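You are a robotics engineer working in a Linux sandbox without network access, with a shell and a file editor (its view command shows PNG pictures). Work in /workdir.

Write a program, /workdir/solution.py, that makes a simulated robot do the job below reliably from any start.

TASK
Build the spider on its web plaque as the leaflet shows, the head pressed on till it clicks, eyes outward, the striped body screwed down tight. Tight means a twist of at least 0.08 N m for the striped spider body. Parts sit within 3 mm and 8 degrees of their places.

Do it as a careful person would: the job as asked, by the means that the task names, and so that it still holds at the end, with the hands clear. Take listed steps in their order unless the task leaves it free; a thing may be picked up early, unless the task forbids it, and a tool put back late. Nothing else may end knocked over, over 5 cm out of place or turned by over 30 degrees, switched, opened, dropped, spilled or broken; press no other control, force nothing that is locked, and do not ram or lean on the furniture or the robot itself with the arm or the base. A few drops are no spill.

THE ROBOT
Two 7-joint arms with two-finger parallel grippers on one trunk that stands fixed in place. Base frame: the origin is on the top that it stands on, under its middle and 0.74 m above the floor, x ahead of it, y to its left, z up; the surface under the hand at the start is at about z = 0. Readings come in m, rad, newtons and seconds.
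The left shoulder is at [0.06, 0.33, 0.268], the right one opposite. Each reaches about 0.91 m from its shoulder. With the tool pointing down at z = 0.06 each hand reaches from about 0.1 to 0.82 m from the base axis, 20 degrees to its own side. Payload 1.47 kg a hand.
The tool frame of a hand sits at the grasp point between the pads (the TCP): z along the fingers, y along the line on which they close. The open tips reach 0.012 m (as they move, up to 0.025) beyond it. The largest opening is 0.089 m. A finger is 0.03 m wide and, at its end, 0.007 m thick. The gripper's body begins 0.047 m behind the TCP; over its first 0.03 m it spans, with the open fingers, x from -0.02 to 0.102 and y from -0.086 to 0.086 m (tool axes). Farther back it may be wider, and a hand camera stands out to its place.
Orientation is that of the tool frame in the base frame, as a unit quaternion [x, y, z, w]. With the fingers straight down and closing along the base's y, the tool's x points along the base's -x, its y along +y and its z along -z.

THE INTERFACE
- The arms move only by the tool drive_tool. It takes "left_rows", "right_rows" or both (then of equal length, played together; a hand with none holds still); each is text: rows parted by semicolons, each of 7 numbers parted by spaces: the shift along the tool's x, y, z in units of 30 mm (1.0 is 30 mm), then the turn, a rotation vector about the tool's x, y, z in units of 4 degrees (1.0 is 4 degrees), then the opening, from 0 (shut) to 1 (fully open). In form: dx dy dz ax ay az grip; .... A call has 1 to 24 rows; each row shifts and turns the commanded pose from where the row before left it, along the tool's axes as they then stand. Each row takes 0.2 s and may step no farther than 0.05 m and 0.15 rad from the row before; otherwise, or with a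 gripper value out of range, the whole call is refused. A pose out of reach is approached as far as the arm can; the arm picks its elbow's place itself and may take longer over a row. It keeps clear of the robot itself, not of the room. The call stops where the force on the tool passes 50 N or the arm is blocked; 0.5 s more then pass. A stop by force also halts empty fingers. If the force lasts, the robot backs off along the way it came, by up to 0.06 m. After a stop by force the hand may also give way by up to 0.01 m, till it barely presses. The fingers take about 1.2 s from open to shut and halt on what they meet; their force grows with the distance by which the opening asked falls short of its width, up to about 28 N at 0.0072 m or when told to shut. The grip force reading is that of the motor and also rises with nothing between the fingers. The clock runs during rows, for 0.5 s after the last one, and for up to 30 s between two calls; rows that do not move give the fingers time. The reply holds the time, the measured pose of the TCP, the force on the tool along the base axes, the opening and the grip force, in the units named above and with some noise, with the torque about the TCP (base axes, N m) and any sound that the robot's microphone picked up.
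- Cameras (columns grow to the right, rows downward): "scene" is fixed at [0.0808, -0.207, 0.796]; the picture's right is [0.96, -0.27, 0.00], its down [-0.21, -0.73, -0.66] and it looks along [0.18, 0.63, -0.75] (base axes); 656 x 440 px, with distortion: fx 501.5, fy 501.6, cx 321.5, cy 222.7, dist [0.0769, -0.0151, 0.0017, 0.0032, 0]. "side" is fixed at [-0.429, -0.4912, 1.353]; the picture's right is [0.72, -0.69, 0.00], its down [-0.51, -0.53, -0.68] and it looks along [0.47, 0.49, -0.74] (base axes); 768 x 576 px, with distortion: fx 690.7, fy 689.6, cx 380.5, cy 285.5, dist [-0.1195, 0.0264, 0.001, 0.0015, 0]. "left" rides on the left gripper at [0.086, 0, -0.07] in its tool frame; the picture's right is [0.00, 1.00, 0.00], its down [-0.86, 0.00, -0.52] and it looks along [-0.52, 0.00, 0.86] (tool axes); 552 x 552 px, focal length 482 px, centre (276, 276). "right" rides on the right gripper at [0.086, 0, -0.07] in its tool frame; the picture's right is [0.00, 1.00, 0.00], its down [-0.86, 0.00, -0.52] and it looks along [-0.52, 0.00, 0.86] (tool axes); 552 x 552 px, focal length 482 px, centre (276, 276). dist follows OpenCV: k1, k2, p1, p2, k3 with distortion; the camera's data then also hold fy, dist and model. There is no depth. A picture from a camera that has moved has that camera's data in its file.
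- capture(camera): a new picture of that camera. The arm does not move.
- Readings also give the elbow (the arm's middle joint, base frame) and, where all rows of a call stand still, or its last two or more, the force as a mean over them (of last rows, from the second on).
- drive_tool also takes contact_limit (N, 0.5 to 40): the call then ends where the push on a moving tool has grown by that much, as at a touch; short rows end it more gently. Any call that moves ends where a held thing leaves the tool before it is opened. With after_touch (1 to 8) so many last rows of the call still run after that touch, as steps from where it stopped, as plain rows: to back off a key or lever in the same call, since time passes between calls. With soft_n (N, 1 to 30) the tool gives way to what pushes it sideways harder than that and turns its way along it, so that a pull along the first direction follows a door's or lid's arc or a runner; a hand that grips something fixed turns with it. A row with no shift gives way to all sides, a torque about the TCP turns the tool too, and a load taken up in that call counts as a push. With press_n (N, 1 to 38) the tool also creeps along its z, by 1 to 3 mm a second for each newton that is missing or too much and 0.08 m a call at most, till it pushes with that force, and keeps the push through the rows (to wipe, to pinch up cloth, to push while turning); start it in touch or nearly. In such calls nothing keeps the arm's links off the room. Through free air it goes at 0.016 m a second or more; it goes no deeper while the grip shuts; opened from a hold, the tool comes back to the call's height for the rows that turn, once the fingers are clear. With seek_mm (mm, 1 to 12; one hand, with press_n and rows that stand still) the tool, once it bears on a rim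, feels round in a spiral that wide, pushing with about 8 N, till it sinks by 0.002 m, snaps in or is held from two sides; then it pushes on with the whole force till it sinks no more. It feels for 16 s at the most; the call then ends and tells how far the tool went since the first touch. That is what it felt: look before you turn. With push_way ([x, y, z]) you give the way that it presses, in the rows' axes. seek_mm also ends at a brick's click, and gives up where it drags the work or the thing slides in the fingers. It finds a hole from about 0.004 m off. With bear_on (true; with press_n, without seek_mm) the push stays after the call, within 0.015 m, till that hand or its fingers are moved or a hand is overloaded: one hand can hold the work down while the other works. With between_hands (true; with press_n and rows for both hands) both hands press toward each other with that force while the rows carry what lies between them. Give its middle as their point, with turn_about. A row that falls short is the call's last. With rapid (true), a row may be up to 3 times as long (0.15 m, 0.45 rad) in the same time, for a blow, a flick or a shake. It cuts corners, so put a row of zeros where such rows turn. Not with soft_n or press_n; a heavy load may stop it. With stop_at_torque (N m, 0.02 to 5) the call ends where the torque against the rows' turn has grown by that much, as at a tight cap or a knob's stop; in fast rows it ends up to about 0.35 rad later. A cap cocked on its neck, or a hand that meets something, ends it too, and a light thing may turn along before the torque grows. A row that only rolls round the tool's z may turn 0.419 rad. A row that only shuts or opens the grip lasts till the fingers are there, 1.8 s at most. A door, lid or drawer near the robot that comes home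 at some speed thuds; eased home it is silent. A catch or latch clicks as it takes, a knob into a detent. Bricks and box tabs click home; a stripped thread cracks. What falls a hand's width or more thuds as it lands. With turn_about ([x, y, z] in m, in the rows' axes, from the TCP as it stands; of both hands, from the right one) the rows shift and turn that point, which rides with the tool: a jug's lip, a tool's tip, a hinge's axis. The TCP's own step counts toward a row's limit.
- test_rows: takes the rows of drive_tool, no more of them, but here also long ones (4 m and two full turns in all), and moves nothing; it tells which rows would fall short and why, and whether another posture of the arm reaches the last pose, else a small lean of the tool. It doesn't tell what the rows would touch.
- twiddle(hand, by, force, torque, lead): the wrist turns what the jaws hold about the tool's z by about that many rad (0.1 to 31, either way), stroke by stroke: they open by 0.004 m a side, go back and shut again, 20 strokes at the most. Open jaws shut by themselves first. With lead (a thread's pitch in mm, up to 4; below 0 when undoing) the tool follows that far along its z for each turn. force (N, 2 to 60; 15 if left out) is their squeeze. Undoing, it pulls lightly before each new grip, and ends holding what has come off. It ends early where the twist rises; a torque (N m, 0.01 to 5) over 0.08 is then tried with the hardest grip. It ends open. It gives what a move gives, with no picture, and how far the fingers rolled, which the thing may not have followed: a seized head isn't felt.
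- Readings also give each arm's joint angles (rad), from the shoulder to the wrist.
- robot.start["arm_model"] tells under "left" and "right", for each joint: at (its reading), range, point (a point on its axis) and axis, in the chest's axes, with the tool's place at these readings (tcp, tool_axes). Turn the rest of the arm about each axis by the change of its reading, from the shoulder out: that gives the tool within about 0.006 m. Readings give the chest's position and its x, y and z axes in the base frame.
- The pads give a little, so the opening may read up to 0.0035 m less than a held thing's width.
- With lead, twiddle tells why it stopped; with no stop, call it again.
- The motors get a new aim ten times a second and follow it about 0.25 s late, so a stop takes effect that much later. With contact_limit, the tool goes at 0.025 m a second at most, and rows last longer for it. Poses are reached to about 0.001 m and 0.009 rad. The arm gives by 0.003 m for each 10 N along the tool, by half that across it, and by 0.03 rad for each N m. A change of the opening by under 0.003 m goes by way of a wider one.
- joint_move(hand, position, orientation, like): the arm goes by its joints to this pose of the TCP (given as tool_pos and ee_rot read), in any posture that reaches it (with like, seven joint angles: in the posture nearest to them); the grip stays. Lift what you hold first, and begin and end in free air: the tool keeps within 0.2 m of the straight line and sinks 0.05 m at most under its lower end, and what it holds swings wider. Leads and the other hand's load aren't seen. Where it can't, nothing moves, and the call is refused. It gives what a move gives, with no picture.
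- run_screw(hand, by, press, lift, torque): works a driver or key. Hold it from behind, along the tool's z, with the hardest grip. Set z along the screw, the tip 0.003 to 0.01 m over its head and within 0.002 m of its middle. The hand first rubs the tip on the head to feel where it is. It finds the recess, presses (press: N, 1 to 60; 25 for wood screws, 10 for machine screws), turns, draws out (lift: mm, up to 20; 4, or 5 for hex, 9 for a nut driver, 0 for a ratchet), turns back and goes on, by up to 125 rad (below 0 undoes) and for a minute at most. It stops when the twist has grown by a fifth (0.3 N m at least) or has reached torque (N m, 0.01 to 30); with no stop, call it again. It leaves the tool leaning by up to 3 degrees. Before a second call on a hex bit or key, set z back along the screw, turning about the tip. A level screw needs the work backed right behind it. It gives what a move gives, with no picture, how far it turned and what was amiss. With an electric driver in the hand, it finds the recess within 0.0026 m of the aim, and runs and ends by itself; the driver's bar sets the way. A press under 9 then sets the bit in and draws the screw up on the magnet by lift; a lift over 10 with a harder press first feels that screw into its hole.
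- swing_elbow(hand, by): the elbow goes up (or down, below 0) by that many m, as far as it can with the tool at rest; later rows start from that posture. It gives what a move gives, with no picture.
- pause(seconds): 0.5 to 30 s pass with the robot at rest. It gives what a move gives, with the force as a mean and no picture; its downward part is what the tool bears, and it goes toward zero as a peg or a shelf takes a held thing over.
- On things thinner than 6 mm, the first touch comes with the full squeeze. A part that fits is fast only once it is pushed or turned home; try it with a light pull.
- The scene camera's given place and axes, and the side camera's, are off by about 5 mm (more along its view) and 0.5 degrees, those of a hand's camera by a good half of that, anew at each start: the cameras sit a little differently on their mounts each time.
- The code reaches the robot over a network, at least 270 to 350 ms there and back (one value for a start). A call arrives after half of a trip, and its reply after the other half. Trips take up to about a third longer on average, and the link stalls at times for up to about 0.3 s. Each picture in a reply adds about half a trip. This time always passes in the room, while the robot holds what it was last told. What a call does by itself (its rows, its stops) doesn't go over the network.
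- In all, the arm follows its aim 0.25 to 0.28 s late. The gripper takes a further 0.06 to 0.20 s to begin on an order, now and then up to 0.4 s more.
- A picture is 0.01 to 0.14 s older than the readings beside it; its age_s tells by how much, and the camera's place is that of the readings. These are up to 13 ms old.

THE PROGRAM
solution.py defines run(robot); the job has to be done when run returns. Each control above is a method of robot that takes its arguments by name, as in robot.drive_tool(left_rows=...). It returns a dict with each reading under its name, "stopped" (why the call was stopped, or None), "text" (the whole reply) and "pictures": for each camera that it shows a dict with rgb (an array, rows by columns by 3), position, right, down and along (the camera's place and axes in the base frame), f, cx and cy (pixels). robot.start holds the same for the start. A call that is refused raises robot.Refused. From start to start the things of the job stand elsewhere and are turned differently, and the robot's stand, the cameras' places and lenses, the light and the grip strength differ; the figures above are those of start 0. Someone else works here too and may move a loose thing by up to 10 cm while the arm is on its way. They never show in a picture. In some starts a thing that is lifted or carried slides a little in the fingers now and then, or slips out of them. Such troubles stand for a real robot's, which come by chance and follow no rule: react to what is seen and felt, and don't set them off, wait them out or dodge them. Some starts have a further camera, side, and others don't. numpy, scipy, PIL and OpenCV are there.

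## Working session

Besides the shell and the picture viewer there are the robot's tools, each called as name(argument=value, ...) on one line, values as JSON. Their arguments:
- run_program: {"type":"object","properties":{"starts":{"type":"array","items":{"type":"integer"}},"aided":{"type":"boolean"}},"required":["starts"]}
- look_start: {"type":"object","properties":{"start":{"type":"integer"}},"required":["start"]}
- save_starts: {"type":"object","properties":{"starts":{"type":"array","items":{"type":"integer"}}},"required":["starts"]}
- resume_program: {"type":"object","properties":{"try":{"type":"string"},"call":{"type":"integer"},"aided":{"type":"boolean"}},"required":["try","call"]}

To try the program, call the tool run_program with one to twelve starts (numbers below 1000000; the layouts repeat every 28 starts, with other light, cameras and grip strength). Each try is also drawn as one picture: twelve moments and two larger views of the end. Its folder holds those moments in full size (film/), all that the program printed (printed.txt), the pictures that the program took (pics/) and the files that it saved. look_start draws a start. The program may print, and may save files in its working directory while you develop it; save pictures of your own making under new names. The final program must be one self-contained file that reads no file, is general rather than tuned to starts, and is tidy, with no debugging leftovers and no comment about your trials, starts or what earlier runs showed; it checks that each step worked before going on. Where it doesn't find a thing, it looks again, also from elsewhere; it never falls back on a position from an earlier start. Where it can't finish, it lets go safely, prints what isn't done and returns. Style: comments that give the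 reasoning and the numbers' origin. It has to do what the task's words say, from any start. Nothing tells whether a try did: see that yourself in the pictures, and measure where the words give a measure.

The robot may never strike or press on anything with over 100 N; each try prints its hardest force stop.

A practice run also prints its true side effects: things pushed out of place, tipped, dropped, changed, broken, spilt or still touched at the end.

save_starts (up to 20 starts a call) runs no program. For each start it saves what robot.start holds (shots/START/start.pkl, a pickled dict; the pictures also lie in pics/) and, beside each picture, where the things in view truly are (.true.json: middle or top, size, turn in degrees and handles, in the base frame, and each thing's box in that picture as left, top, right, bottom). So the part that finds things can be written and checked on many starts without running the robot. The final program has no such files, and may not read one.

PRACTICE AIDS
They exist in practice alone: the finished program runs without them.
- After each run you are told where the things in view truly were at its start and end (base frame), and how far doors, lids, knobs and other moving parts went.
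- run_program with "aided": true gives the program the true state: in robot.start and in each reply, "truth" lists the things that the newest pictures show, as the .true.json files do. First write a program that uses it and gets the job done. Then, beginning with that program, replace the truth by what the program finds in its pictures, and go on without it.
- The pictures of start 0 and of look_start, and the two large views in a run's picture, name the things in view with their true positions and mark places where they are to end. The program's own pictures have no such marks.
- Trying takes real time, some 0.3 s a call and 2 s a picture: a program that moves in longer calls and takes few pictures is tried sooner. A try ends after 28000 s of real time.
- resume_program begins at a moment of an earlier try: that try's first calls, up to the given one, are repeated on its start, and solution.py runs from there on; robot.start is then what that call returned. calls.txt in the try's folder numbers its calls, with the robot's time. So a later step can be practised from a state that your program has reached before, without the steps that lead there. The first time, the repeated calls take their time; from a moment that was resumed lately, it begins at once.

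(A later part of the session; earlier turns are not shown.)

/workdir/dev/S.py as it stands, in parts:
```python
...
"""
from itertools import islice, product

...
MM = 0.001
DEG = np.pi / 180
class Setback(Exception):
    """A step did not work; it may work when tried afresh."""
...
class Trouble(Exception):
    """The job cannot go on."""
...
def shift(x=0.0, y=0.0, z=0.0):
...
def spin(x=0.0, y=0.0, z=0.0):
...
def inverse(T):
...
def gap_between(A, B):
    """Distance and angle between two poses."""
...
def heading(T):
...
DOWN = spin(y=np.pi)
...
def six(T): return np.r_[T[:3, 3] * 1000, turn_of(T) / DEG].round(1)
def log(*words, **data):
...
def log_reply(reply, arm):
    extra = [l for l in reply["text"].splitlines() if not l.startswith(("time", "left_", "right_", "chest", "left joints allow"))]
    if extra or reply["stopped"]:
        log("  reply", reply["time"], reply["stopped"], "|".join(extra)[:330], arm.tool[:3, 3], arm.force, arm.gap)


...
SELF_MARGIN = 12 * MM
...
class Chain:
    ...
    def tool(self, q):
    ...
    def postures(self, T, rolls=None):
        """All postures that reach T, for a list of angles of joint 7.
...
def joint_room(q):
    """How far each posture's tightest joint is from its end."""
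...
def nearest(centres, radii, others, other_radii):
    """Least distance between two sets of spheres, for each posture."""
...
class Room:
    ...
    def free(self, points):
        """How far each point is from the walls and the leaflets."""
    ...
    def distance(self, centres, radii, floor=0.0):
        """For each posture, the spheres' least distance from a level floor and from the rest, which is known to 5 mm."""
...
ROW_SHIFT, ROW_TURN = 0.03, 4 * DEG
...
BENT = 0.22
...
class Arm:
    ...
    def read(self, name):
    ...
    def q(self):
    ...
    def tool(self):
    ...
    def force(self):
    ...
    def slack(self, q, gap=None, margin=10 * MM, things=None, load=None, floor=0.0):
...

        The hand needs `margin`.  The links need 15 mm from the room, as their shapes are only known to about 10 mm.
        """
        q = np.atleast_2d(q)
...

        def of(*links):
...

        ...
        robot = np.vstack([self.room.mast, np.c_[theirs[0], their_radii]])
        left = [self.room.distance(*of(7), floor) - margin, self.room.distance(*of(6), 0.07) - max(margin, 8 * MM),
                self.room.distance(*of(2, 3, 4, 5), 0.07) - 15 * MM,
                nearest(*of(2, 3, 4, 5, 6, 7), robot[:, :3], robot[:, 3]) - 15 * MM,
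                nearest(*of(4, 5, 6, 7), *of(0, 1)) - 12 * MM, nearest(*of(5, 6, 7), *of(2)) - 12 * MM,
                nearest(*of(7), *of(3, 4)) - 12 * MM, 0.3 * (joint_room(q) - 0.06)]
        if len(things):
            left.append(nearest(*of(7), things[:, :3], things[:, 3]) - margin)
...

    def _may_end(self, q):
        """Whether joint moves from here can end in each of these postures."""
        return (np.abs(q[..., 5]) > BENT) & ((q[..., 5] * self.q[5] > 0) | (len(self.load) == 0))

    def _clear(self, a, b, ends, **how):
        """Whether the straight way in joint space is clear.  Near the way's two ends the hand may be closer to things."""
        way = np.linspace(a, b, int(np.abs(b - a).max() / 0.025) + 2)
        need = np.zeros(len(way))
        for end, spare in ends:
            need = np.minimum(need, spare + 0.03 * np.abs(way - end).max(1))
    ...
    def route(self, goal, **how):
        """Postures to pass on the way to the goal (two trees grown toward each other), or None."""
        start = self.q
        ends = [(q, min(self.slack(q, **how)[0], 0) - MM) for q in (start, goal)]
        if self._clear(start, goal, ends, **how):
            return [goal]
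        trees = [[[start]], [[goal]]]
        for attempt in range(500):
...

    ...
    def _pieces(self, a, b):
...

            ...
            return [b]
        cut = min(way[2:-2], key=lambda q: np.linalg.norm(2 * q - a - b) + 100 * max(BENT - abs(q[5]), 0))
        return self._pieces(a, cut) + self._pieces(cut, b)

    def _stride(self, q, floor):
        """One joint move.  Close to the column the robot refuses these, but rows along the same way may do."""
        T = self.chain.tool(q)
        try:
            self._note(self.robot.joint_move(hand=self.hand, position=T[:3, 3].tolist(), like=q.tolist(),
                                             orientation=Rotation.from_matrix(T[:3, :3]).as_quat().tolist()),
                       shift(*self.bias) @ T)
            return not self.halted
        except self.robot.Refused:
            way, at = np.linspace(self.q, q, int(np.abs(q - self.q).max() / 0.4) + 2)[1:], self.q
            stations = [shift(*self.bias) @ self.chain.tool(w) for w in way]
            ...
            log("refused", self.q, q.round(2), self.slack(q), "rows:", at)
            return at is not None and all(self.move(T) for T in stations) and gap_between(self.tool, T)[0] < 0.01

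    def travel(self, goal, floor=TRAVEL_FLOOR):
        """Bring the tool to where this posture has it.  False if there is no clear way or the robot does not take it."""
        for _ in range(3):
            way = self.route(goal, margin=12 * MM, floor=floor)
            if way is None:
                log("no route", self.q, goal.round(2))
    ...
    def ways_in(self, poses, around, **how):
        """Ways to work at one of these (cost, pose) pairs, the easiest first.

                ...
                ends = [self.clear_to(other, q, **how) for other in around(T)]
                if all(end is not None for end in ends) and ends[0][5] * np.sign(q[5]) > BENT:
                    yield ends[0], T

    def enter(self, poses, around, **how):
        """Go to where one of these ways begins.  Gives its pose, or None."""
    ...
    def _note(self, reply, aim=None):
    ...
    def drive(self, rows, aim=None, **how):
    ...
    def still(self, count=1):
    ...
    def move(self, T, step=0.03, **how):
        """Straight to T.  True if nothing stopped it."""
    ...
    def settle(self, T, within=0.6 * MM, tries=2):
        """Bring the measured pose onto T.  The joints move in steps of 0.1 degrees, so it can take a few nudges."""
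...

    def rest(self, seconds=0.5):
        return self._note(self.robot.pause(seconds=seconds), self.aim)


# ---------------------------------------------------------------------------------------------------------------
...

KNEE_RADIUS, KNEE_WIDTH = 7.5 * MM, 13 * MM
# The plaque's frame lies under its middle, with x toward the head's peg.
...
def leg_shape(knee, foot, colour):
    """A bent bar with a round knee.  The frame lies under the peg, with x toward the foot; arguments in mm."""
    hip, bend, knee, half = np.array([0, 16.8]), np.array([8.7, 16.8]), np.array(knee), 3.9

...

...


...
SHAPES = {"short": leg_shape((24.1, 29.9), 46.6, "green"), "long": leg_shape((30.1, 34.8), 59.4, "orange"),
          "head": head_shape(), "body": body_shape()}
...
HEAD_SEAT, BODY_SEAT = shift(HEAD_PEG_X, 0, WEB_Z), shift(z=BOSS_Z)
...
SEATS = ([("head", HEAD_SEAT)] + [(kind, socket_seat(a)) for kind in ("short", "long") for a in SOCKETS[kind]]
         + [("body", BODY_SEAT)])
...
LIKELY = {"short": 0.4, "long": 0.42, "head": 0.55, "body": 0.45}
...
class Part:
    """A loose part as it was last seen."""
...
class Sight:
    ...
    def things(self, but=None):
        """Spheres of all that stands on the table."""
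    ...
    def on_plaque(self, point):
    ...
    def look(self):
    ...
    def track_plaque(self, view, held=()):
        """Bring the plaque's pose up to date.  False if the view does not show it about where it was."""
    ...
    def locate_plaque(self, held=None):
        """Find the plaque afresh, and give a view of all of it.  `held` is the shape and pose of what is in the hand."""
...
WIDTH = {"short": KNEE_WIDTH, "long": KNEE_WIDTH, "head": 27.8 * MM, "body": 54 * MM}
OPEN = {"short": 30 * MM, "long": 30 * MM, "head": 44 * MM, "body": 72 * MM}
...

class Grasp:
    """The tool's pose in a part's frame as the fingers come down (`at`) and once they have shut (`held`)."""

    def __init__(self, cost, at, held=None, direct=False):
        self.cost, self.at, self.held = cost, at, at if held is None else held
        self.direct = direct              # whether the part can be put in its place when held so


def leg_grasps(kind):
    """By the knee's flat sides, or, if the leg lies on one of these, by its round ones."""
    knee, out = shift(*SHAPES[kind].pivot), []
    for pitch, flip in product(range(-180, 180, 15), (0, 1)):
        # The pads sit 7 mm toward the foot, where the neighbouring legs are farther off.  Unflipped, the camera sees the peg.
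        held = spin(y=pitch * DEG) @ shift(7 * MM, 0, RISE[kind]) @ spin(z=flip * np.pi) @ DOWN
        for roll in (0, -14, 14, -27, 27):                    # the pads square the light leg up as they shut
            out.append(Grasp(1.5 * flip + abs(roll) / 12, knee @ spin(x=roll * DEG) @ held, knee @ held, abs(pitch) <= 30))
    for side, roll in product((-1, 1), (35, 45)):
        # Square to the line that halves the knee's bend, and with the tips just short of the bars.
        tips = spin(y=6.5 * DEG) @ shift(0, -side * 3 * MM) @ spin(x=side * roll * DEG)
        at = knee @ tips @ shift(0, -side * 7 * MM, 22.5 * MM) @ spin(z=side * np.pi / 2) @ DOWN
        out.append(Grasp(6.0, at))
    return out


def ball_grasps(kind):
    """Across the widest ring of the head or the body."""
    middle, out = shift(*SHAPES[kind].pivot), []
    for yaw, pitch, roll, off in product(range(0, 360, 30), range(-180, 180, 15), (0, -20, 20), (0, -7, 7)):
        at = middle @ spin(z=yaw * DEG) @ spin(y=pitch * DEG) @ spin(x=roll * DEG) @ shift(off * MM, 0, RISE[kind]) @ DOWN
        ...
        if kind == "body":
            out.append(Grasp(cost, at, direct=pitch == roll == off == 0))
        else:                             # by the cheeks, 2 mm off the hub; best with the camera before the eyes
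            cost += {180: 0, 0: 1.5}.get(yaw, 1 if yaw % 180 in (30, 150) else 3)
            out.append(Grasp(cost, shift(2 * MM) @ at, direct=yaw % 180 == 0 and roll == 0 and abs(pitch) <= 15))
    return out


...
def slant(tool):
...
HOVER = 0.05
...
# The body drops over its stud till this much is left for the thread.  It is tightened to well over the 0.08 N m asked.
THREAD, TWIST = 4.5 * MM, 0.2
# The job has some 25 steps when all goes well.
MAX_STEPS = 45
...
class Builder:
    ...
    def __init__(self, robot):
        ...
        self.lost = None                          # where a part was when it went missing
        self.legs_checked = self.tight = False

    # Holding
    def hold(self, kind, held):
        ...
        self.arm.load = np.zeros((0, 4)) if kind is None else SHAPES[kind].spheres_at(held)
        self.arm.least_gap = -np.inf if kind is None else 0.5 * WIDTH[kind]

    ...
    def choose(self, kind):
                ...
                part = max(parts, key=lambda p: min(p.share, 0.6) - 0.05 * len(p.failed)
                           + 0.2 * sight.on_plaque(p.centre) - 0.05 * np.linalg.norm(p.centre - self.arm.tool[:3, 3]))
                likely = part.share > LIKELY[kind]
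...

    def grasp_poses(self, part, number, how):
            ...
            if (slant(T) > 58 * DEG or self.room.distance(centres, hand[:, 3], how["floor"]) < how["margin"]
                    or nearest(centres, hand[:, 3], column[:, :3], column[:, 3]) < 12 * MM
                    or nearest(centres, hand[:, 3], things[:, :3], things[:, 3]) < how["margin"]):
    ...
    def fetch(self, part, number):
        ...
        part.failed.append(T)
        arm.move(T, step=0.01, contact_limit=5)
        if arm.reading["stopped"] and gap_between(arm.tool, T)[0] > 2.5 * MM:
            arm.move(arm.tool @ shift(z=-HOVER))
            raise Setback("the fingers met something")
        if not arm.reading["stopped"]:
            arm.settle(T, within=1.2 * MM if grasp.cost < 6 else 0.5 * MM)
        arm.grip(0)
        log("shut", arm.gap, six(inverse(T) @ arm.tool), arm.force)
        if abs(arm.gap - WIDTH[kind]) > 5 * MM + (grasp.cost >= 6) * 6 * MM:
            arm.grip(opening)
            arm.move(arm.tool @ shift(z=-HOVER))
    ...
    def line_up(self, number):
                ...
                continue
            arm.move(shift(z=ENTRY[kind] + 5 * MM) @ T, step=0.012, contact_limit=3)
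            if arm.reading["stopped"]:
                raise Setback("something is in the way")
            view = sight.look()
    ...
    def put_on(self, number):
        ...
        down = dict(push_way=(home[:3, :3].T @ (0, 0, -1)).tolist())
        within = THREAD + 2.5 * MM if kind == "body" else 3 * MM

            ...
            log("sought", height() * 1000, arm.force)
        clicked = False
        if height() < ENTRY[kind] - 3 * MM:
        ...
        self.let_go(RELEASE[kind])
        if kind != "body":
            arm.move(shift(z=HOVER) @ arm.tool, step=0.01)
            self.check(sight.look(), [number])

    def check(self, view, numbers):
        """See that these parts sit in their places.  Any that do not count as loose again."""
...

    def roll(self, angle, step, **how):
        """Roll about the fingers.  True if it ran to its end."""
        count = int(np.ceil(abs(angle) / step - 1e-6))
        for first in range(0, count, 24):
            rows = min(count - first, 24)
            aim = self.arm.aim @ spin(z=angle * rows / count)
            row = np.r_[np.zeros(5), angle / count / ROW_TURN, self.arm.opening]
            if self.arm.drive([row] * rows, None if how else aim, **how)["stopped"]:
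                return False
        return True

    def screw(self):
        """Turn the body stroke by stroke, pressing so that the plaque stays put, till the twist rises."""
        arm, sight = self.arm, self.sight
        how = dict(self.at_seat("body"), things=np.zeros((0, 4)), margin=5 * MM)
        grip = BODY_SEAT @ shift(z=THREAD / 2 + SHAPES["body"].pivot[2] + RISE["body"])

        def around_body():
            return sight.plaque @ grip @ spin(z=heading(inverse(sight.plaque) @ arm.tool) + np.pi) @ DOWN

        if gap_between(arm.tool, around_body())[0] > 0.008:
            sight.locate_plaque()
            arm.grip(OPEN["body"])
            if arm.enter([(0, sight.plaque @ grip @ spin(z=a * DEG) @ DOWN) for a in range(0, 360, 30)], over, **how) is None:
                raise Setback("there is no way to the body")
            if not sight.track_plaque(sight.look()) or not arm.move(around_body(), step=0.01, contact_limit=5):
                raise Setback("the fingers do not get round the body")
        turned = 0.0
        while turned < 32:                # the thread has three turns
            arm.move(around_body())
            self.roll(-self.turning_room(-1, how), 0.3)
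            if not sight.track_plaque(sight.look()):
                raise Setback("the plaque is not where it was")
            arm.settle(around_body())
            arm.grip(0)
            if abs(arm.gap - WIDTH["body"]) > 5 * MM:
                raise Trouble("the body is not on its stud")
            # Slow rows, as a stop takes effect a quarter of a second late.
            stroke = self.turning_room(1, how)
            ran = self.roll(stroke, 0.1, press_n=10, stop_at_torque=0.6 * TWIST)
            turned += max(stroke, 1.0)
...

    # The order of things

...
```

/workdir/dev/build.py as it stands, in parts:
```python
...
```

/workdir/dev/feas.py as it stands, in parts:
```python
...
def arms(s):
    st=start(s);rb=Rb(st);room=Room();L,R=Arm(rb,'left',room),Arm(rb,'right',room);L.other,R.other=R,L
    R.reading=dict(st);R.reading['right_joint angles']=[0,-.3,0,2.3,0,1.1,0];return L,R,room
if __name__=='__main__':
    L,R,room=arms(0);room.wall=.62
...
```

```bash
cd /workdir && python3 - <<'E'
p='/workdir/src/20_arm.py';s=open(p).read()
def rep(a,b):
    global s
    assert s.count(a)==1,(s.count(a),a)
    s=s.replace(a,b)
rep('''        The hand needs `margin`.  The links need 15 mm from the room, as their shapes are only known to about 10 mm.
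''','''        The hand needs `margin`.  The links need 22 mm from the room: their shapes are only known to about 10 mm, and
        a joint move leaves the elbow about as far from where it was asked to be.
''')
rep('''        left = [self.room.distance(*of(7), floor) - margin, self.room.distance(*of(6), 0.07) - max(margin, 8 * MM),
                self.room.distance(*of(2, 3, 4, 5), 0.07) - 15 * MM,
                nearest(*of(2, 3, 4, 5, 6, 7), robot[:, :3], robot[:, 3]) - 15 * MM,
                nearest(*of(4, 5, 6, 7), *of(0, 1)) - 12 * MM, nearest(*of(5, 6, 7), *of(2)) - 12 * MM,
                nearest(*of(7), *of(3, 4)) - 12 * MM, 0.3 * (joint_room(q) - 0.06)]
''','''        own = SELF_MARGIN + max(0.6 * margin, 1.5 * MM)
        left = [self.room.distance(*of(7), floor) - margin, self.room.distance(*of(6), 0.07) - max(margin, 8 * MM),
                self.room.distance(*of(2, 3, 4, 5), 0.07) - 22 * MM,
                nearest(*of(2, 3, 4, 5, 6, 7), robot[:, :3], robot[:, 3]) - 20 * MM,
                nearest(*of(6, 7), *of(0, 1, 2)) - own, nearest(*of(5), *of(0, 1, 2)) - own - 12 * MM,
                nearest(*of(7), *of(3, 4, 5)) - own - 8 * MM, 0.3 * (joint_room(q) - 0.06)]
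''')
rep('''        """Whether joint moves from here can end in each of these postures."""
        return (np.abs(q[..., 5]) > BENT) & ((q[..., 5] * self.q[5] > 0) | (len(self.load) == 0))
''','''        """Whether joint moves from here can end in each of these postures.

        The robot keeps to the posture that it is given only with the elbow high, and with joints 1 and 3 out of line.
        """
        tilt, twist, bend = q[..., 1], np.abs(q[..., 2]), q[..., 5]
        kept = (tilt > 0.25 * twist - 0.95) & (tilt < 1.3 - 0.25 * twist) & ((np.abs(tilt) > 0.07) | (twist < 0.7))
        return kept & (np.abs(bend) > BENT) & ((bend * self.q[5] > 0) | (len(self.load) == 0))
''')
rep('''        cut = min(way[2:-2], key=lambda q: np.linalg.norm(2 * q - a - b) + 100 * max(BENT - abs(q[5]), 0))
''','''        cut = min(way[2:-2], key=lambda q: np.linalg.norm(2 * q - a - b) + 100 * max(BENT - abs(q[5]), 0)
                  + 10 * (not self._may_end(q)))
''')
rep('''                if all(end is not None for end in ends) and ends[0][5] * np.sign(q[5]) > BENT:
''','''                if all(end is not None for end in ends) and ends[0][5] * q[5] > 0 and self._may_end(ends[0]):
''')
rep('''        T = self.chain.tool(q)
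        try:
            self._note(self.robot.joint_move(hand=self.hand, position=T[:3, 3].tolist(), like=q.tolist(),
                                             orientation=Rotation.from_matrix(T[:3, :3]).as_quat().tolist()),
                       shift(*self.bias) @ T)
            return not self.halted
        except self.robot.Refused:
''','''        start = self.q
        try:
            self._joint_move(q)
        except self.robot.Refused:
''')
rep('''            return at is not None and all(self.move(T) for T in stations) and gap_between(self.tool, T)[0] < 0.01
''','''            return at is not None and all(self.move(T) for T in stations) and gap_between(self.tool, T)[0] < 0.01
        if self.reading["stopped"]:       # it has met something: go back a little the way it came
            with suppress(self.robot.Refused):
                self._joint_move(self.q + (start - self.q) * min(1, 0.25 / (np.abs(start - self.q).max() + 1e-6)))
            raise Setback("the arm met something on its way")
        return not self.halted
''')
rep('''    def _stride(self, q, floor):
''','''    def _joint_move(self, q):
        T = self.chain.tool(q)
        self._note(self.robot.joint_move(hand=self.hand, position=T[:3, 3].tolist(), like=q.tolist(),
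                                         orientation=Rotation.from_matrix(T[:3, :3]).as_quat().tolist()),
                   shift(*self.bias) @ T)

    def _stride(self, q, floor):
''')
rep('''
    def rest(self, seconds=0.5):
        return self._note(self.robot.pause(seconds=seconds), self.aim)
''','')
open(p,'w').write(s)

p='/workdir/src/00_head.py';s=open(p).read()
rep("from itertools import","from contextlib import suppress\nfrom itertools import")
open(p,'w').write(s)

p='/workdir/src/01_log.py';s=open(p).read()
rep('"left joints allow"','"left joints allow", "right joints allow", "head pan"')
rep("arm.force, arm.gap)","arm.force, arm.gap, arm.q.round(2))")
open(p,'w').write(s)

p='/workdir/src/60_grasp.py';s=open(p).read()
old=s[s.index("class Grasp:"):s.index("def ball_grasps")]
new='''class Grasp:
    """The tool's pose in a part's frame as the fingers come down (`at`) and once they have shut (`held`)."""

    def __init__(self, cost, width, at, held=None, direct=False):
        self.cost, self.width, self.at, self.held = cost, width, at, at if held is None else held
        self.direct = direct              # whether the part can be put in its place when held so


def leg_grasps(kind):
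    """By the knee's flat sides; failing that, by the hip or, if the leg lies on its side, by the knee's round ones."""
    knee, hip, out = shift(*SHAPES[kind].pivot), shift(z=HIP_Z), []
    # The pads are best 7 mm toward the foot, where the neighbouring legs are farther off.
    holds = [(1.0 * (off < 0), KNEE_WIDTH, knee, pitch, off) for pitch in range(-180, 180, 15) for off in (7, -7)]
    holds += [(2.0, BAR_WIDTH, hip, pitch, -5) for pitch in (0, -15, -30, -45)]
    for (cost, width, centre, pitch, off), flip in product(holds, (0, 1)):        # unflipped, the camera sees the peg
        held = spin(y=pitch * DEG) @ shift(off * MM, 0, RISE[kind]) @ spin(z=flip * np.pi) @ DOWN
        for roll in (0, -14, 14, -27, 27):                    # the pads square the light leg up as they shut
            out.append(Grasp(cost + 1.5 * flip + abs(roll) / 12, width, centre @ spin(x=roll * DEG) @ held,
                             centre @ held, centre is knee and abs(pitch) <= 30))
    for side, roll in product((-1, 1), (35, 45)):
        # Square to the line that halves the knee's bend, and with the tips just short of the bars.
        tips = spin(y=6.5 * DEG) @ shift(0, -side * 3 * MM) @ spin(x=side * roll * DEG)
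        at = knee @ tips @ shift(0, -side * 7 * MM, 22.5 * MM) @ spin(z=side * np.pi / 2) @ DOWN
        out.append(Grasp(6.0, 2 * KNEE_RADIUS, at))
    return out


'''
s=s.replace(old,new)
rep("Grasp(cost, at, direct=pitch == roll == off == 0)","Grasp(cost, WIDTH[kind], at, direct=pitch == roll == off == 0)")
rep("            out.append(Grasp(cost, shift(2 * MM) @ at, direct=yaw % 180 == 0 and roll == 0 and abs(pitch) <= 15))",
"            direct = yaw % 180 == 0 and roll == 0 and abs(pitch) <= 15\n            out.append(Grasp(cost, WIDTH[kind], shift(2 * MM) @ at, direct=direct))")
open(p,'w').write(s)

p='/workdir/src/35_parts.py';s=open(p).read()
rep("KNEE_RADIUS, KNEE_WIDTH = 7.5 * MM, 13 * MM","KNEE_RADIUS, KNEE_WIDTH, BAR_WIDTH, HIP_Z = np.array([7.5, 13, 8, 16.8]) * MM")
rep("np.array([0, 16.8]), np.array([8.7, 16.8])","np.array([0, HIP_Z / MM]), np.array([8.7, HIP_Z / MM])")
open(p,'w').write(s)

p='/workdir/src/70_build.py';s=open(p).read()
rep("0.5 * WIDTH[kind]","0.5 * self.arm.gap")
rep("column[:, :3], column[:, 3]) < 12 * MM","column[:, :3], column[:, 3]) < SELF_MARGIN")
rep("+ 0.2 * sight.on_plaque(p.centre) - 0.05 * np.linalg.norm(p.centre - self.arm.tool[:3, 3]))",
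    "+ 0.2 * (sight.on_plaque(p.centre) and p.share > LIKELY[kind])\n                           - 0.05 * np.linalg.norm(p.centre - self.arm.tool[:3, 3]))")
rep('''        arm.move(T, step=0.01, contact_limit=5)
        if arm.reading["stopped"] and gap_between(arm.tool, T)[0] > 2.5 * MM:
            arm.move(arm.tool @ shift(z=-HOVER))
            raise Setback("the fingers met something")
        if not arm.reading["stopped"]:
            arm.settle(T, within=1.2 * MM if grasp.cost < 6 else 0.5 * MM)
        arm.grip(0)
        log("shut", arm.gap, six(inverse(T) @ arm.tool), arm.force)
        if abs(arm.gap - WIDTH[kind]) > 5 * MM + (grasp.cost >= 6) * 6 * MM:
''','''        if arm.move(T, step=0.01, contact_limit=5):
            arm.settle(T, within=1.2 * MM if grasp.cost < 6 else 0.5 * MM)
        if gap_between(arm.tool, T)[0] > 3.5 * MM:
            log("short", six(inverse(T) @ arm.tool))
            arm.move(arm.tool @ shift(z=-HOVER))
            raise Setback("the fingers do not get to it")
        arm.grip(0)
        log("shut", arm.gap, six(inverse(T) @ arm.tool), arm.force)
        if abs(arm.gap - grasp.width) > 5 * MM + (grasp.cost >= 6) * 6 * MM:
''')
rep('''            arm.move(shift(z=ENTRY[kind] + 5 * MM) @ T, step=0.012, contact_limit=3)
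            if arm.reading["stopped"]:
''','''            if not arm.move(shift(z=ENTRY[kind] + 5 * MM) @ T, step=0.012, contact_limit=3):
''')
old=s[s.index("        within = THREAD + 2.5"):s.index("        clicked = False")]
new='''        within = {"body": THREAD + 2.5 * MM, "head": 8 * MM}.get(kind, 4.5 * MM)     # the head first rests on its catch

        def height():
            return arm.tool[2, 3] - home[2, 3]

        log("lined up", kind, six(inverse(home) @ arm.tool))
        for _ in range(3):                # pressing lightly, the hand comes down by about 1.2 mm a row
            arm.drive(arm.still(15), press_n=3, **down)
            if arm.force[2] > 1.5 or height() < within:
                break
        log("lowered", height() * 1000, arm.force)
        if height() > within:
            arm.drive(arm.still(3), press_n=4, seek_mm=3, **down)
            log("sought", height() * 1000, arm.force)
'''
s=s.replace(old,new)
rep('''        if kind != "body":
            arm.move(shift(z=HOVER) @ arm.tool, step=0.01)
            self.check(sight.look(), [number])
''','''        arm.move(shift(z=HOVER) @ arm.tool, step=0.01)
        if kind != "body":
            self.check(sight.look(), [number])
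''')
old=s[s.index("    def roll(self"):s.index("    # The order of things")]
new='''    def roll(self, angle, step, **how):
        """Roll about the fingers.  True if it ran to its end."""
        count = int(np.ceil(abs(angle) / step - 1e-6))
        for first in range(0, count, 24):
            rows = min(count - first, 24)
            aim = self.arm.aim @ spin(z=angle * rows / count)
            row = np.r_[np.zeros(5), angle / count / ROW_TURN, self.arm.opening]
            self.arm.drive([row] * rows, None if how else aim, **how)
            if self.arm.halted:
                return False
        return True

    def tighten(self, room):
        """Turn on in small steps till the wrist's sensor reads the full twist twice.  True if it does.

        A stop by torque does not do for the end, as the hand then turns back a little.
        """
        arm, readings = self.arm, [0.0]
        for _ in range(int(min(room, 0.9) / NUDGE)):
            nudge = np.r_[np.zeros(5), NUDGE / ROW_TURN * (readings[-1] < TWIST), arm.opening]
            arm.drive([nudge] + arm.still(2), press_n=HOLD_DOWN)
            readings.append(arm.read("ft_torque")[2])
            log("tighten", arm.read("ft_torque"), arm.force, arm.q[6])
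            if readings[-2] >= TWIST and readings[-1] > 0.8 * TWIST:
                return True
        return False

    def screw(self):
        """Turn the body stroke by stroke, pressing so that the plaque stays put, till the twist rises."""
        arm, sight = self.arm, self.sight
        how = dict(self.at_seat("body"), things=np.zeros((0, 4)), margin=5 * MM)
        grip = BODY_SEAT @ shift(z=THREAD / 2 + SHAPES["body"].pivot[2] + RISE["body"])

        def around_body():
            return sight.plaque @ grip @ spin(z=heading(inverse(sight.plaque) @ arm.tool) + np.pi) @ DOWN

        arm.grip(OPEN["body"])
        for _ in range(3):
            if arm.enter([(0, sight.plaque @ grip @ spin(z=a * DEG) @ DOWN) for a in range(0, 360, 30)], over, **how) is None:
                raise Setback("there is no way to the body")
            if sight.track_plaque(sight.look()):
                break
            sight.locate_plaque()
        if not arm.move(around_body(), step=0.01, contact_limit=5):
            raise Setback("the fingers do not get round the body")
        while not self.tight and self.turned < 40:            # the thread has three turns, which is 19 rad
            arm.move(around_body())
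            self.roll(-self.turning_room(-1, how), 0.3)
            if not sight.track_plaque(sight.look()):
                raise Setback("the plaque is not where it was")
            arm.settle(around_body())
            arm.grip(0)
            if abs(arm.gap - WIDTH["body"]) > 5 * MM:
                raise Trouble("the body is not on its stud")
            stroke = self.turning_room(1, how)
            self.turned += max(stroke, 1.0)
            # Slow rows, as a stop takes effect a quarter of a second late.
            if not self.roll(stroke, 0.1, press_n=0.6 * HOLD_DOWN, stop_at_torque=0.7 * TWIST):
                self.tight = self.tighten(self.turning_room(1, how))
            log("stroke", stroke, arm.read("ft_torque"), arm.force, arm.tool[:3, 3], arm.q)
            arm.grip(RELEASE["body"])
        arm.move(shift(z=HOVER) @ arm.tool, step=0.01)
        if not self.tight:
            raise Trouble("the body does not get tight")

'''
s=s.replace(old,new)
rep('''THREAD, TWIST = 4.5 * MM, 0.2
''','''THREAD, TWIST = 4.5 * MM, 0.18
# The last turning goes in steps of this angle, under a push that keeps the plaque from turning on the table.
NUDGE, HOLD_DOWN = 0.035, 18
''')
rep('''        self.legs_checked = self.tight = False
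''','''        self.turned = 0.0                         # how far the body has been turned
        self.legs_checked = self.tight = False
''')
open(p,'w').write(s)
E
python3 dev/build.py
cat > dev/feas2.py <<'E'
# offline: best way to take every part near the column/wall in each layout, from true poses
from feas import *
import S,time
S.log=lambda *a,**k:None
class Rb2(Rb):
    class Refused(Exception): pass
def builder(s):
    b=Builder(Rb2(start(s)));b.idle.reading=dict(b.idle.reading);b.idle.reading['right_joint angles']=[0,-.3,0,2.3,0,1.1,0]
    P=parts(s);b.sight.plaque=[T for k,T,t in P if k=='plaque'][0]
    b.sight.loose=[Part(k,T,.9) for k,T,t in P if k!='plaque'];b.room.things=b.sight.things();return b
if __name__=='__main__':
  for s in map(int,sys.argv[1:]):
    b=builder(s);arm=b.arm;sight=b.sight;o=[]
    for part in sight.loose:
        v=part.centre[:2]-[.06,.33];r=np.hypot(*v);kind=part.kind
        if r>.15 and b.room.wall-part.centre[1]>.1 and b.room.free(part.centre[None])[0]>.08: continue
        number=[k for k,_ in SEATS].index(kind);t0=time.time()
        for opening, margin in ((OPEN[kind], 2.5 * MM), (RELEASE[kind] + 3 * MM, -2 * MM)):
            how=dict(gap=opening,margin=margin,things=sight.things(but=part),floor=2.5*MM-margin)
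            poses=b.grasp_poses(part,number,how)
            w=next(arm.ways_in([p[:2] for p in poses],back_and_up,**how),None)
            if w: break
        if w:
            c,T,g=next(p for p in poses if p[1] is w[1]);roll=gap_between(g.at,g.held)[1]/DEG
            o.append(f"{kind} r{r*1000:.0f} f{b.room.free(part.centre[None])[0]*1000:.0f}: c{np.min(c):.0f}{'D' if g.direct else '-'} w{g.width*1000:.0f} sl{slant(T)/DEG:.0f} ro{roll:.0f} q6{w[0][5]:.1f}{' tight' if margin<0 else ''} {time.time()-t0:.0f}s")
        else: o.append(f"{kind} r{r*1000:.0f} f{b.room.free(part.centre[None])[0]*1000:.0f}: NONE({len(poses)})")
    print(s,' | '.join(o),flush=True)
E
(python3 dev/feas2.py $(seq 0 2 27) > /tmp/f1.txt 2>&1 &  python3 dev/feas2.py $(seq 1 2 27) > /tmp/f2.txt 2>&1; wait); sort -n /tmp/f1.txt /tmp/f2.txt
```

```text
0 long r422 f57: c1D w13 sl0 ro0 q60.7 5s | long r408 f67: c3D w13 sl14 ro14 q60.5 4s | long r344 f63: c2D w13 sl0 ro0 q60.7 2s | short r117 f293: c4D w13 sl27 ro27 q61.2 3s | head r461 f72: c1D w28 sl0 ro0 q60.7 3s | body r462 f76: c0D w54 sl0 ro0 q60.7 1s
1 long r146 f366: c0D w13 sl0 ro0 q6-0.7 5s | long r237 f59: c6D w13 sl30 ro0 q61.0 4s | long r306 f83: c0D w13 sl0 ro0 q60.7 3s | head r112 f199: c13- w28 sl30 ro0 q61.2 0s
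2 long r343 f58: c3D w13 sl14 ro14 q60.5 5s | short r133 f305: c5D w13 sl30 ro0 q61.2 2s | short r402 f62: c0D w13 sl0 ro0 q60.7 4s | head r134 f226: c4D w28 sl15 ro0 q6-1.0 1s
3 long r379 f75: c1D w13 sl0 ro0 q60.7 4s | short r99 f397: c6D w13 sl27 ro27 q61.3 2s | short r102 f338: c7D w13 sl31 ro27 q61.3 1s | short r138 f264: c5D w13 sl20 ro14 q61.2 4s | short r468 f72: c1D w13 sl0 ro0 q60.8 4s | head r458 f59: c0D w28 sl0 ro0 q60.7 1s
4 long r128 f178: c5D w13 sl27 ro27 q61.2 3s | long r416 f69: c0D w13 sl0 ro0 q60.7 3s | short r430 f61: c0D w13 sl0 ro0 q60.7 2s | head r264 f57: c9- w28 sl15 ro0 q60.5 1s
5 long r317 f71: c3D w13 sl14 ro14 q60.7 3s | long r179 f70: c6D w13 sl15 ro0 q6-0.7 2s | long r416 f70: c1D w13 sl0 ro0 q60.7 2s
6 short r451 f48: c1D w13 sl0 ro0 q60.7 4s | short r128 f345: c5D w13 sl27 ro27 q61.2 4s | head r364 f75: c3D w28 sl0 ro0 q60.6 1s
7 long r523 f67: c2D w13 sl0 ro0 q60.8 2s | long r397 f80: c1D w13 sl0 ro0 q60.7 3s | short r131 f362: c5D w13 sl20 ro14 q61.2 3s | short r421 f73: c0D w13 sl0 ro0 q60.7 3s
8 long r575 f54: c5D w13 sl27 ro27 q60.5 3s | long r390 f77: c1D w13 sl0 ro0 q60.7 4s | short r497 f64: c0D w13 sl0 ro0 q60.8 4s | head r467 f52: c0D w28 sl0 ro0 q60.7 3s
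9 long r444 f60: c1D w13 sl0 ro0 q60.7 4s | long r124 f344: c5D w13 sl27 ro27 q61.2 5s | short r420 f52: c0D w13 sl0 ro0 q60.7 4s | short r125 f282: c5D w13 sl27 ro27 q61.2 3s | head r299 f64: c9- w28 sl0 ro0 q60.6 0s | body r526 f71: c0D w54 sl0 ro0 q60.8 1s
10 long r436 f70: c3D w13 sl15 ro0 q60.8 3s | long r110 f196: c5D w13 sl27 ro27 q61.3 2s | short r431 f66: c0D w13 sl0 ro0 q60.7 4s | short r126 f315: c4D w13 sl27 ro27 q61.2 3s | head r418 f50: c1D w28 sl0 ro0 q60.6 3s
11 long r148 f205: c0D w13 sl0 ro0 q6-0.8 3s | long r341 f44: c4D w13 sl27 ro27 q60.7 2s | short r115 f300: c5D w13 sl30 ro0 q61.2 1s | body r105 f415: c9- w54 sl30 ro0 q61.2 0s
12 long r99 f272: c9D w13 sl30 ro0 q61.2 1s | long r369 f67: c2D w13 sl0 ro0 q60.7 1s | short r379 f66: c1D w13 sl0 ro0 q60.7 3s | short r389 f54: c1D w13 sl0 ro0 q60.7 3s | head r397 f69: c1D w28 sl0 ro0 q60.6 3s | body r106 f349: c9- w54 sl30 ro0 q61.2 0s
13 long r435 f43: c7D w13 sl27 ro27 q60.4 2s | long r465 f69: c2D w13 sl0 ro0 q60.7 2s | short r113 f328: c6D w13 sl31 ro27 q61.3 2s | head r514 f53: c2D w28 sl0 ro0 q60.7 2s | body r400 f73: c0D w54 sl0 ro0 q60.6 1s
14 long r391 f56: c2D w13 sl14 ro14 q60.7 3s | long r187 f65: c4D w13 sl20 ro14 q61.0 3s | short r134 f322: c5D w13 sl27 ro27 q61.2 3s
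15 long r315 f100: c3D w13 sl15 ro0 q60.7 2s | long r88 f174: c10- w8 sl15 ro0 q6-0.9 0s | long r397 f65: c3D w13 sl15 ro0 q60.6 2s | short r111 f362: c5D w13 sl30 ro0 q61.2 3s | head r355 f57: c3D w28 sl15 ro0 q60.8 2s | body r405 f66: c7D w54 sl0 ro0 q60.6 1s
16 long r445 f60: c0D w13 sl0 ro0 q60.7 3s | long r169 f79: c3D w13 sl15 ro0 q61.0 3s | long r127 f158: c4D w13 sl27 ro27 q61.2 3s | body r480 f62: c0D w54 sl0 ro0 q60.7 1s
17 long r367 f68: c3D w13 sl15 ro0 q60.4 3s | long r529 f60: c3D w13 sl15 ro0 q60.5 2s | long r453 f82: c3D w13 sl15 ro0 q60.4 1s | head r475 f53: c3D w28 sl15 ro0 q60.4 2s | body r323 f73: c1D w54 sl0 ro0 q60.6 1s
18 long r386 f63: c0D w13 sl0 ro0 q60.7 3s | long r150 f268: c0D w13 sl0 ro0 q6-0.8 3s | short r478 f76: c0D w13 sl0 ro0 q60.8 3s | short r130 f341: c5D w13 sl30 ro0 q61.3 2s | short r430 f64: c0D w13 sl0 ro0 q60.7 3s | head r429 f58: c2D w28 sl0 ro0 q60.7 2s
19 long r424 f52: c4D w13 sl15 ro0 q60.5 2s | long r516 f88: c3D w13 sl15 ro0 q60.7 2s | short r121 f304: c5D w13 sl27 ro27 q61.3 3s | short r378 f55: c1D w13 sl0 ro0 q60.7 3s | body r426 f66: c0D w54 sl0 ro0 q60.7 1s
20 long r230 f73: c4D w13 sl20 ro14 q60.9 4s | long r121 f121: c5D w13 sl30 ro0 q61.2 2s | long r126 f255: c5D w13 sl27 ro27 q61.2 3s | short r435 f51: c0D w13 sl0 ro0 q60.7 4s | head r330 f62: c8- w28 sl0 ro0 q60.7 0s
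21 long r459 f65: c0D w13 sl0 ro0 q60.7 3s | long r387 f66: c3D w13 sl14 ro14 q60.6 3s | long r133 f203: c5D w13 sl27 ro27 q61.2 3s | short r125 f320: c5D w13 sl30 ro0 q61.2 2s | head r234 f77: c2D w28 sl0 ro0 q60.7 1s
22 long r386 f93: c0D w13 sl0 ro0 q60.8 4s | long r164 f98: c4D w13 sl20 ro14 q61.1 2s | long r120 f275: c4D w13 sl27 ro27 q61.2 3s | short r409 f77: c0D w13 sl0 ro0 q60.7 3s | short r562 f65: c0D w13 sl0 ro0 q60.9 3s
23 long r459 f92: c0D w13 sl0 ro0 q60.8 2s | long r518 f97: c0D w13 sl0 ro0 q60.8 3s | short r439 f74: c0D w13 sl0 ro0 q60.7 4s | short r125 f349: c5D w13 sl27 ro27 q61.2 4s | head r512 f57: c0D w28 sl0 ro0 q60.7 3s
24 long r303 f99: c5D w13 sl0 ro0 q60.7 2s | long r385 f52: c6D w13 sl31 ro27 q60.9 3s | short r109 f231: c5D w13 sl30 ro0 q61.2 1s | short r123 f337: c5D w13 sl30 ro0 q61.2 2s
25 long r117 f335: c6D w13 sl31 ro27 q61.2 3s | long r518 f73: c2D w13 sl0 ro0 q60.8 3s | long r432 f99: c2D w13 sl0 ro0 q60.7 2s | short r387 f72: c1D w13 sl0 ro0 q60.7 4s | body r394 f75: c0D w54 sl0 ro0 q60.6 1s
26 long r379 f46: c0D w13 sl0 ro0 q60.7 4s | long r340 f64: c0D w13 sl0 ro0 q60.9 2s | short r144 f275: c6D w13 sl33 ro14 q61.3 3s | body r506 f72: c1D w54 sl0 ro0 q60.8 1s
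27 long r414 f66: c3D w13 sl14 ro14 q60.4 4s | long r449 f95: c1D w13 sl0 ro0 q60.7 4s | short r121 f310: c6D w13 sl30 ro0 q61.2 3s | head r411 f61: c1D w28 sl0 ro0 q60.6 3s
```

```bash
cd /workdir
python3 dev/build.py && python3 -c "import ast;ast.parse(open('solution.py').read())" && tail -5 solution.py && cat dev/lg.sh
```

```text
        print("The spider is built and its body is tight.")
    except (Trouble, robot.Refused) as why:
        missing = [NAMES[kind] for i, (kind, _) in enumerate(SEATS) if i not in builder.sight.seated]
        print(f"Not done: {why}.  Not in place: {', '.join(missing) or 'nothing'}.  The body is {'' if builder.tight else 'not '}tight.")
    builder.withdraw()
#!/bin/bash
# compact log view
grep -v " notice \| track \|reply [0-9.]* None left joints allow[^|]*$" $1/log.txt | sed 's/left joints allow a turn about the tool.s z of//; s/  */ /g' | cut -c1-${2:-230}
```

run_program(starts=[3,12,15,5])

```text
start 3: the program ran to its end; ended at 1237 s after 561 calls; force stops 0; side effects: none; picture: runs/023_start3/film.png
truly, at the start (base frame, m): web plaque middle [0.368, 0.304, 0.02], turned -1.0 degrees; long spider leg middle [0.359, 0.565, 0.021], turned 175.0 degrees; long spider leg middle [0.246, 0.304, 0.021], turned 103.0 degrees; long spider leg middle [0.414, 0.482, 0.021], turned 70.0 degrees; short spider leg middle [0.089, 0.234, 0.019], turned 54.0 degrees; short spider leg middle [0.154, 0.288, 0.019], turned 131.0 degrees; short spider leg middle [0.192, 0.376, 0.019], turned 169.0 degrees; short spider leg middle [0.462, 0.094, 0.019], turned -30.0 degrees; spider head middle [0.455, 0.561, 0.014], turned -4.0 degrees; striped spider body middle [0.415, 0.164, 0.021], turned 3.0 degrees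; flat skeleton foot middle [0.41, -0.07, 0.006], turned -93.0 degrees; short leg holder middle [0.29, 0.136, 0.007], turned -90.0 degrees; shin bone middle [0.33, -0.07, 0.006], turned -76.0 degrees; spider leaflet middle [0.613, 0.323, 0.133], turned -89.0 degrees; long leg holder middle [0.29, 0.484, 0.007], turned 90.0 degrees; flat skeleton hand middle [0.33, -0.125, 0.006], turned -96.0 degrees
truly, at the end (base frame, m): web plaque middle [0.363, 0.304, 0.02], turned -2.0 degrees; long spider leg middle [0.327, 0.265, 0.029], turned -133.0 degrees; long spider leg middle [0.397, 0.264, 0.029], turned -49.0 degrees; long spider leg middle [0.391, 0.349, 0.029], turned 58.0 degrees; short spider leg middle [0.317, 0.296, 0.027], turned -169.0 degrees; short spider leg middle [0.406, 0.322, 0.027], turned 23.0 degrees; short spider leg middle [0.409, 0.293, 0.027], turned -13.0 degrees; spider head middle [0.362, 0.256, 0.022], turned -1.0 degrees; striped spider body middle [0.219, 0.05, 0.02], turned 176.0 degrees; short leg holder middle [0.29, 0.136, 0.007], turned -90.0 degrees; forearm bone middle [0.245, -0.07, 0.006], turned -77.0 degrees; shin bone middle [0.33, -0.07, 0.006], turned -76.0 degrees; thigh bone middle [0.245, -0.125, 0.006], turned -103.0 degrees; flat skeleton hand middle [0.33, -0.125, 0.006], turned -96.0 degrees; flat skeleton foot middle [0.41, -0.07, 0.006], turned -93.0 degrees; upper arm bone middle [0.41, -0.125, 0.006], turned -97.0 degrees
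Not done: no body is to be found.  Not in place: body.  The body is not tight.

start 12: the program ran to its end; ended at 723 s after 366 calls; force stops 0; side effects: none; picture: runs/023_start12/film.png
truly, at the start (base frame, m): web plaque middle [0.269, 0.368, 0.02], turned 16.0 degrees; long spider leg middle [0.103, 0.42, 0.021], turned -160.0 degrees; long spider leg middle [0.081, 0.54, 0.021], turned 123.0 degrees; long spider leg middle [0.282, 0.624, 0.023], turned 97.0 degrees; long spider leg middle [0.334, 0.544, 0.023], turned 105.0 degrees; short spider leg middle [0.358, 0.123, 0.019], turned 167.0 degrees; short spider leg middle [0.237, 0.084, 0.019], turned -118.0 degrees; short spider leg middle [0.407, 0.178, 0.019], turned -105.0 degrees; short spider leg middle [0.429, 0.452, 0.019], turned -75.0 degrees; spider head middle [0.407, 0.522, 0.014], turned 157.0 degrees; striped spider body middle [0.086, 0.227, 0.021], turned -139.0 degrees; flat skeleton foot middle [0.36, -0.02, 0.006], turned -93.0 degrees; upper arm bone middle [0.36, -0.075, 0.006], turned -97.0 degrees; shin bone middle [0.28, -0.02, 0.006], turned -76.0 degrees; flat skeleton hand middle [0.28, -0.075, 0.006], turned -96.0 degrees; skeleton leaflet middle [0.559, -0.26, 0.133], turned -90.0 degrees
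truly, at the end (base frame, m): web plaque middle [0.27, 0.371, 0.02], turned 17.0 degrees; long spider leg middle [0.316, 0.343, 0.029], turned -31.0 degrees; long spider leg middle [0.232, 0.407, 0.029], turned 137.0 degrees; long spider leg middle [0.248, 0.322, 0.029], turned -115.0 degrees; long spider leg middle [0.283, 0.422, 0.029], turned 76.0 degrees; short spider leg middle [0.23, 0.349, 0.027], turned -151.0 degrees; short spider leg middle [0.225, 0.377, 0.027], turned 172.0 degrees; short spider leg middle [0.316, 0.374, 0.027], turned 4.0 degrees; short spider leg middle [0.306, 0.401, 0.027], turned 40.0 degrees; spider head middle [0.284, 0.325, 0.022], turned 16.0 degrees; striped spider body middle [0.365, 0.231, 0.021], turned 131.0 degrees; short leg holder middle [0.24, 0.186, 0.007], turned -90.0 degrees; spider leaflet middle [0.564, 0.359, 0.133], turned -92.0 degrees; flat skeleton foot middle [0.36, -0.02, 0.006], turned -93.0 degrees; shin bone middle [0.28, -0.02, 0.006], turned -76.0 degrees; forearm bone middle [0.195, -0.02, 0.006], turned -77.0 degrees
Not done: too much went wrong.  Not in place: body.  The body is not tight.

start 15: the program ran to its end; ended at 1166 s after 433 calls; force stops 0; side effects: none; picture: runs/023_start15/film.png
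truly, at the start (base frame, m): web plaque middle [0.274, 0.263, 0.02], turned -94.0 degrees; long spider leg middle [0.08, 0.157, 0.021], turned -159.0 degrees; long spider leg middle [0.33, 0.491, 0.023], turned 98.0 degrees; long spider leg middle [0.07, 0.418, 0.021], turned -18.0 degrees; long spider leg middle [0.422, 0.492, 0.021], turned 88.0 degrees; short spider leg middle [0.247, -0.012, 0.019], turned 12.0 degrees; short spider leg middle [0.496, 0.037, 0.019], turned -26.0 degrees; short spider leg middle [0.331, -0.032, 0.019], turned -127.0 degrees; short spider leg middle [0.076, 0.221, 0.019], turned -38.0 degrees; spider head middle [0.414, 0.308, 0.014], turned -26.0 degrees; striped spider body middle [0.401, 0.111, 0.021], turned -131.0 degrees; spider leaflet middle [0.565, 0.319, 0.133], turned -91.0 degrees; short leg holder middle [0.24, 0.086, 0.007], turned -90.0 degrees; flat skeleton foot middle [0.36, -0.12, 0.006], turned -93.0 degrees; long leg holder middle [0.255, 0.486, 0.007], turned 88.0 degrees; shin bone middle [0.28, -0.12, 0.006], turned -76.0 degrees
truly, at the end (base frame, m): web plaque middle [0.271, 0.262, 0.02], turned -95.0 degrees; long spider leg middle [0.314, 0.233, 0.029], turned -35.0 degrees; long spider leg middle [0.228, 0.23, 0.029], turned -144.0 degrees; long spider leg middle [0.07, 0.418, 0.021], turned -18.0 degrees; long spider leg middle [0.235, 0.302, 0.029], turned 132.0 degrees; short spider leg middle [0.286, 0.218, 0.027], turned -71.0 degrees; short spider leg middle [0.295, 0.302, 0.027], turned 56.0 degrees; short spider leg middle [0.265, 0.308, 0.027], turned 98.0 degrees; short spider leg middle [0.258, 0.217, 0.027], turned -106.0 degrees; spider head middle [0.223, 0.266, 0.022], turned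 -95.0 degrees; striped spider body middle [0.401, 0.111, 0.021], turned -131.0 degrees; short leg holder middle [0.24, 0.086, 0.007], turned -90.0 degrees; long leg holder middle [0.255, 0.486, 0.007], turned 88.0 degrees; spider leaflet middle [0.565, 0.319, 0.133], turned -91.0 degrees; coffin plaque middle [0.29, -0.31, 0.01], turned -90.0 degrees; skeleton leaflet middle [0.559, -0.36, 0.133], turned -90.0 degrees
Not done: no long leg is to be found.  Not in place: long leg, body.  The body is not tight.

start 5: the program ran to its end; ended at 714 s after 354 calls; force stops 0; side effects: none; picture: runs/023_start5/film.png
truly, at the start (base frame, m): web plaque middle [0.213, 0.188, 0.02], turned 3.0 degrees; long spider leg middle [0.276, 0.329, 0.023], turned -122.0 degrees; long spider leg middle [0.346, 0.469, 0.021], turned -173.0 degrees; long spider leg middle [0.173, 0.469, 0.021], turned 132.0 degrees; long spider leg middle [0.469, 0.403, 0.021], turned -23.0 degrees; short spider leg middle [0.271, -0.11, 0.019], turned 92.0 degrees; short spider leg middle [0.391, -0.092, 0.019], turned -52.0 degrees; short spider leg middle [0.19, -0.022, 0.019], turned 174.0 degrees; short spider leg middle [0.386, 0.152, 0.019], turned 10.0 degrees; spider head middle [0.363, 0.231, 0.014], turned -168.0 degrees; striped spider body middle [0.408, -0.001, 0.021], turned -9.0 degrees; spider leaflet middle [0.625, 0.251, 0.133], turned -90.0 degrees; short leg holder middle [0.29, 0.036, 0.007], turned -90.0 degrees; flat skeleton foot middle [0.41, -0.17, 0.006], turned -93.0 degrees; long leg holder middle [0.221, 0.363, 0.007], turned 95.0 degrees; shin bone middle [0.33, -0.17, 0.006], turned -76.0 degrees
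truly, at the end (base frame, m): web plaque middle [0.202, 0.188, 0.02], turned 4.0 degrees; long spider leg middle [0.24, 0.151, 0.029], turned -45.0 degrees; long spider leg middle [0.226, 0.235, 0.029], turned 64.0 degrees; long spider leg middle [0.173, 0.232, 0.029], turned 123.0 degrees; long spider leg middle [0.169, 0.146, 0.029], turned -129.0 degrees; short spider leg middle [0.157, 0.176, 0.027], turned -164.0 degrees; short spider leg middle [0.159, 0.205, 0.027], turned 159.0 degrees; short spider leg middle [0.248, 0.182, 0.027], turned -7.0 degrees; short spider leg middle [0.244, 0.21, 0.027], turned 28.0 degrees; spider head middle [0.205, 0.14, 0.022], turned 5.0 degrees; striped spider body middle [0.35, 0.261, 0.021], turned -10.0 degrees; long leg holder middle [0.221, 0.363, 0.007], turned 95.0 degrees; short leg holder middle [0.29, 0.036, 0.007], turned -90.0 degrees; spider leaflet middle [0.625, 0.251, 0.133], turned -90.0 degrees; coffin plaque middle [0.34, -0.36, 0.01], turned -90.0 degrees; flat skeleton hand middle [0.33, -0.225, 0.006], turned -96.0 degrees
Not done: too much went wrong.  Not in place: body.  The body is not tight.
```

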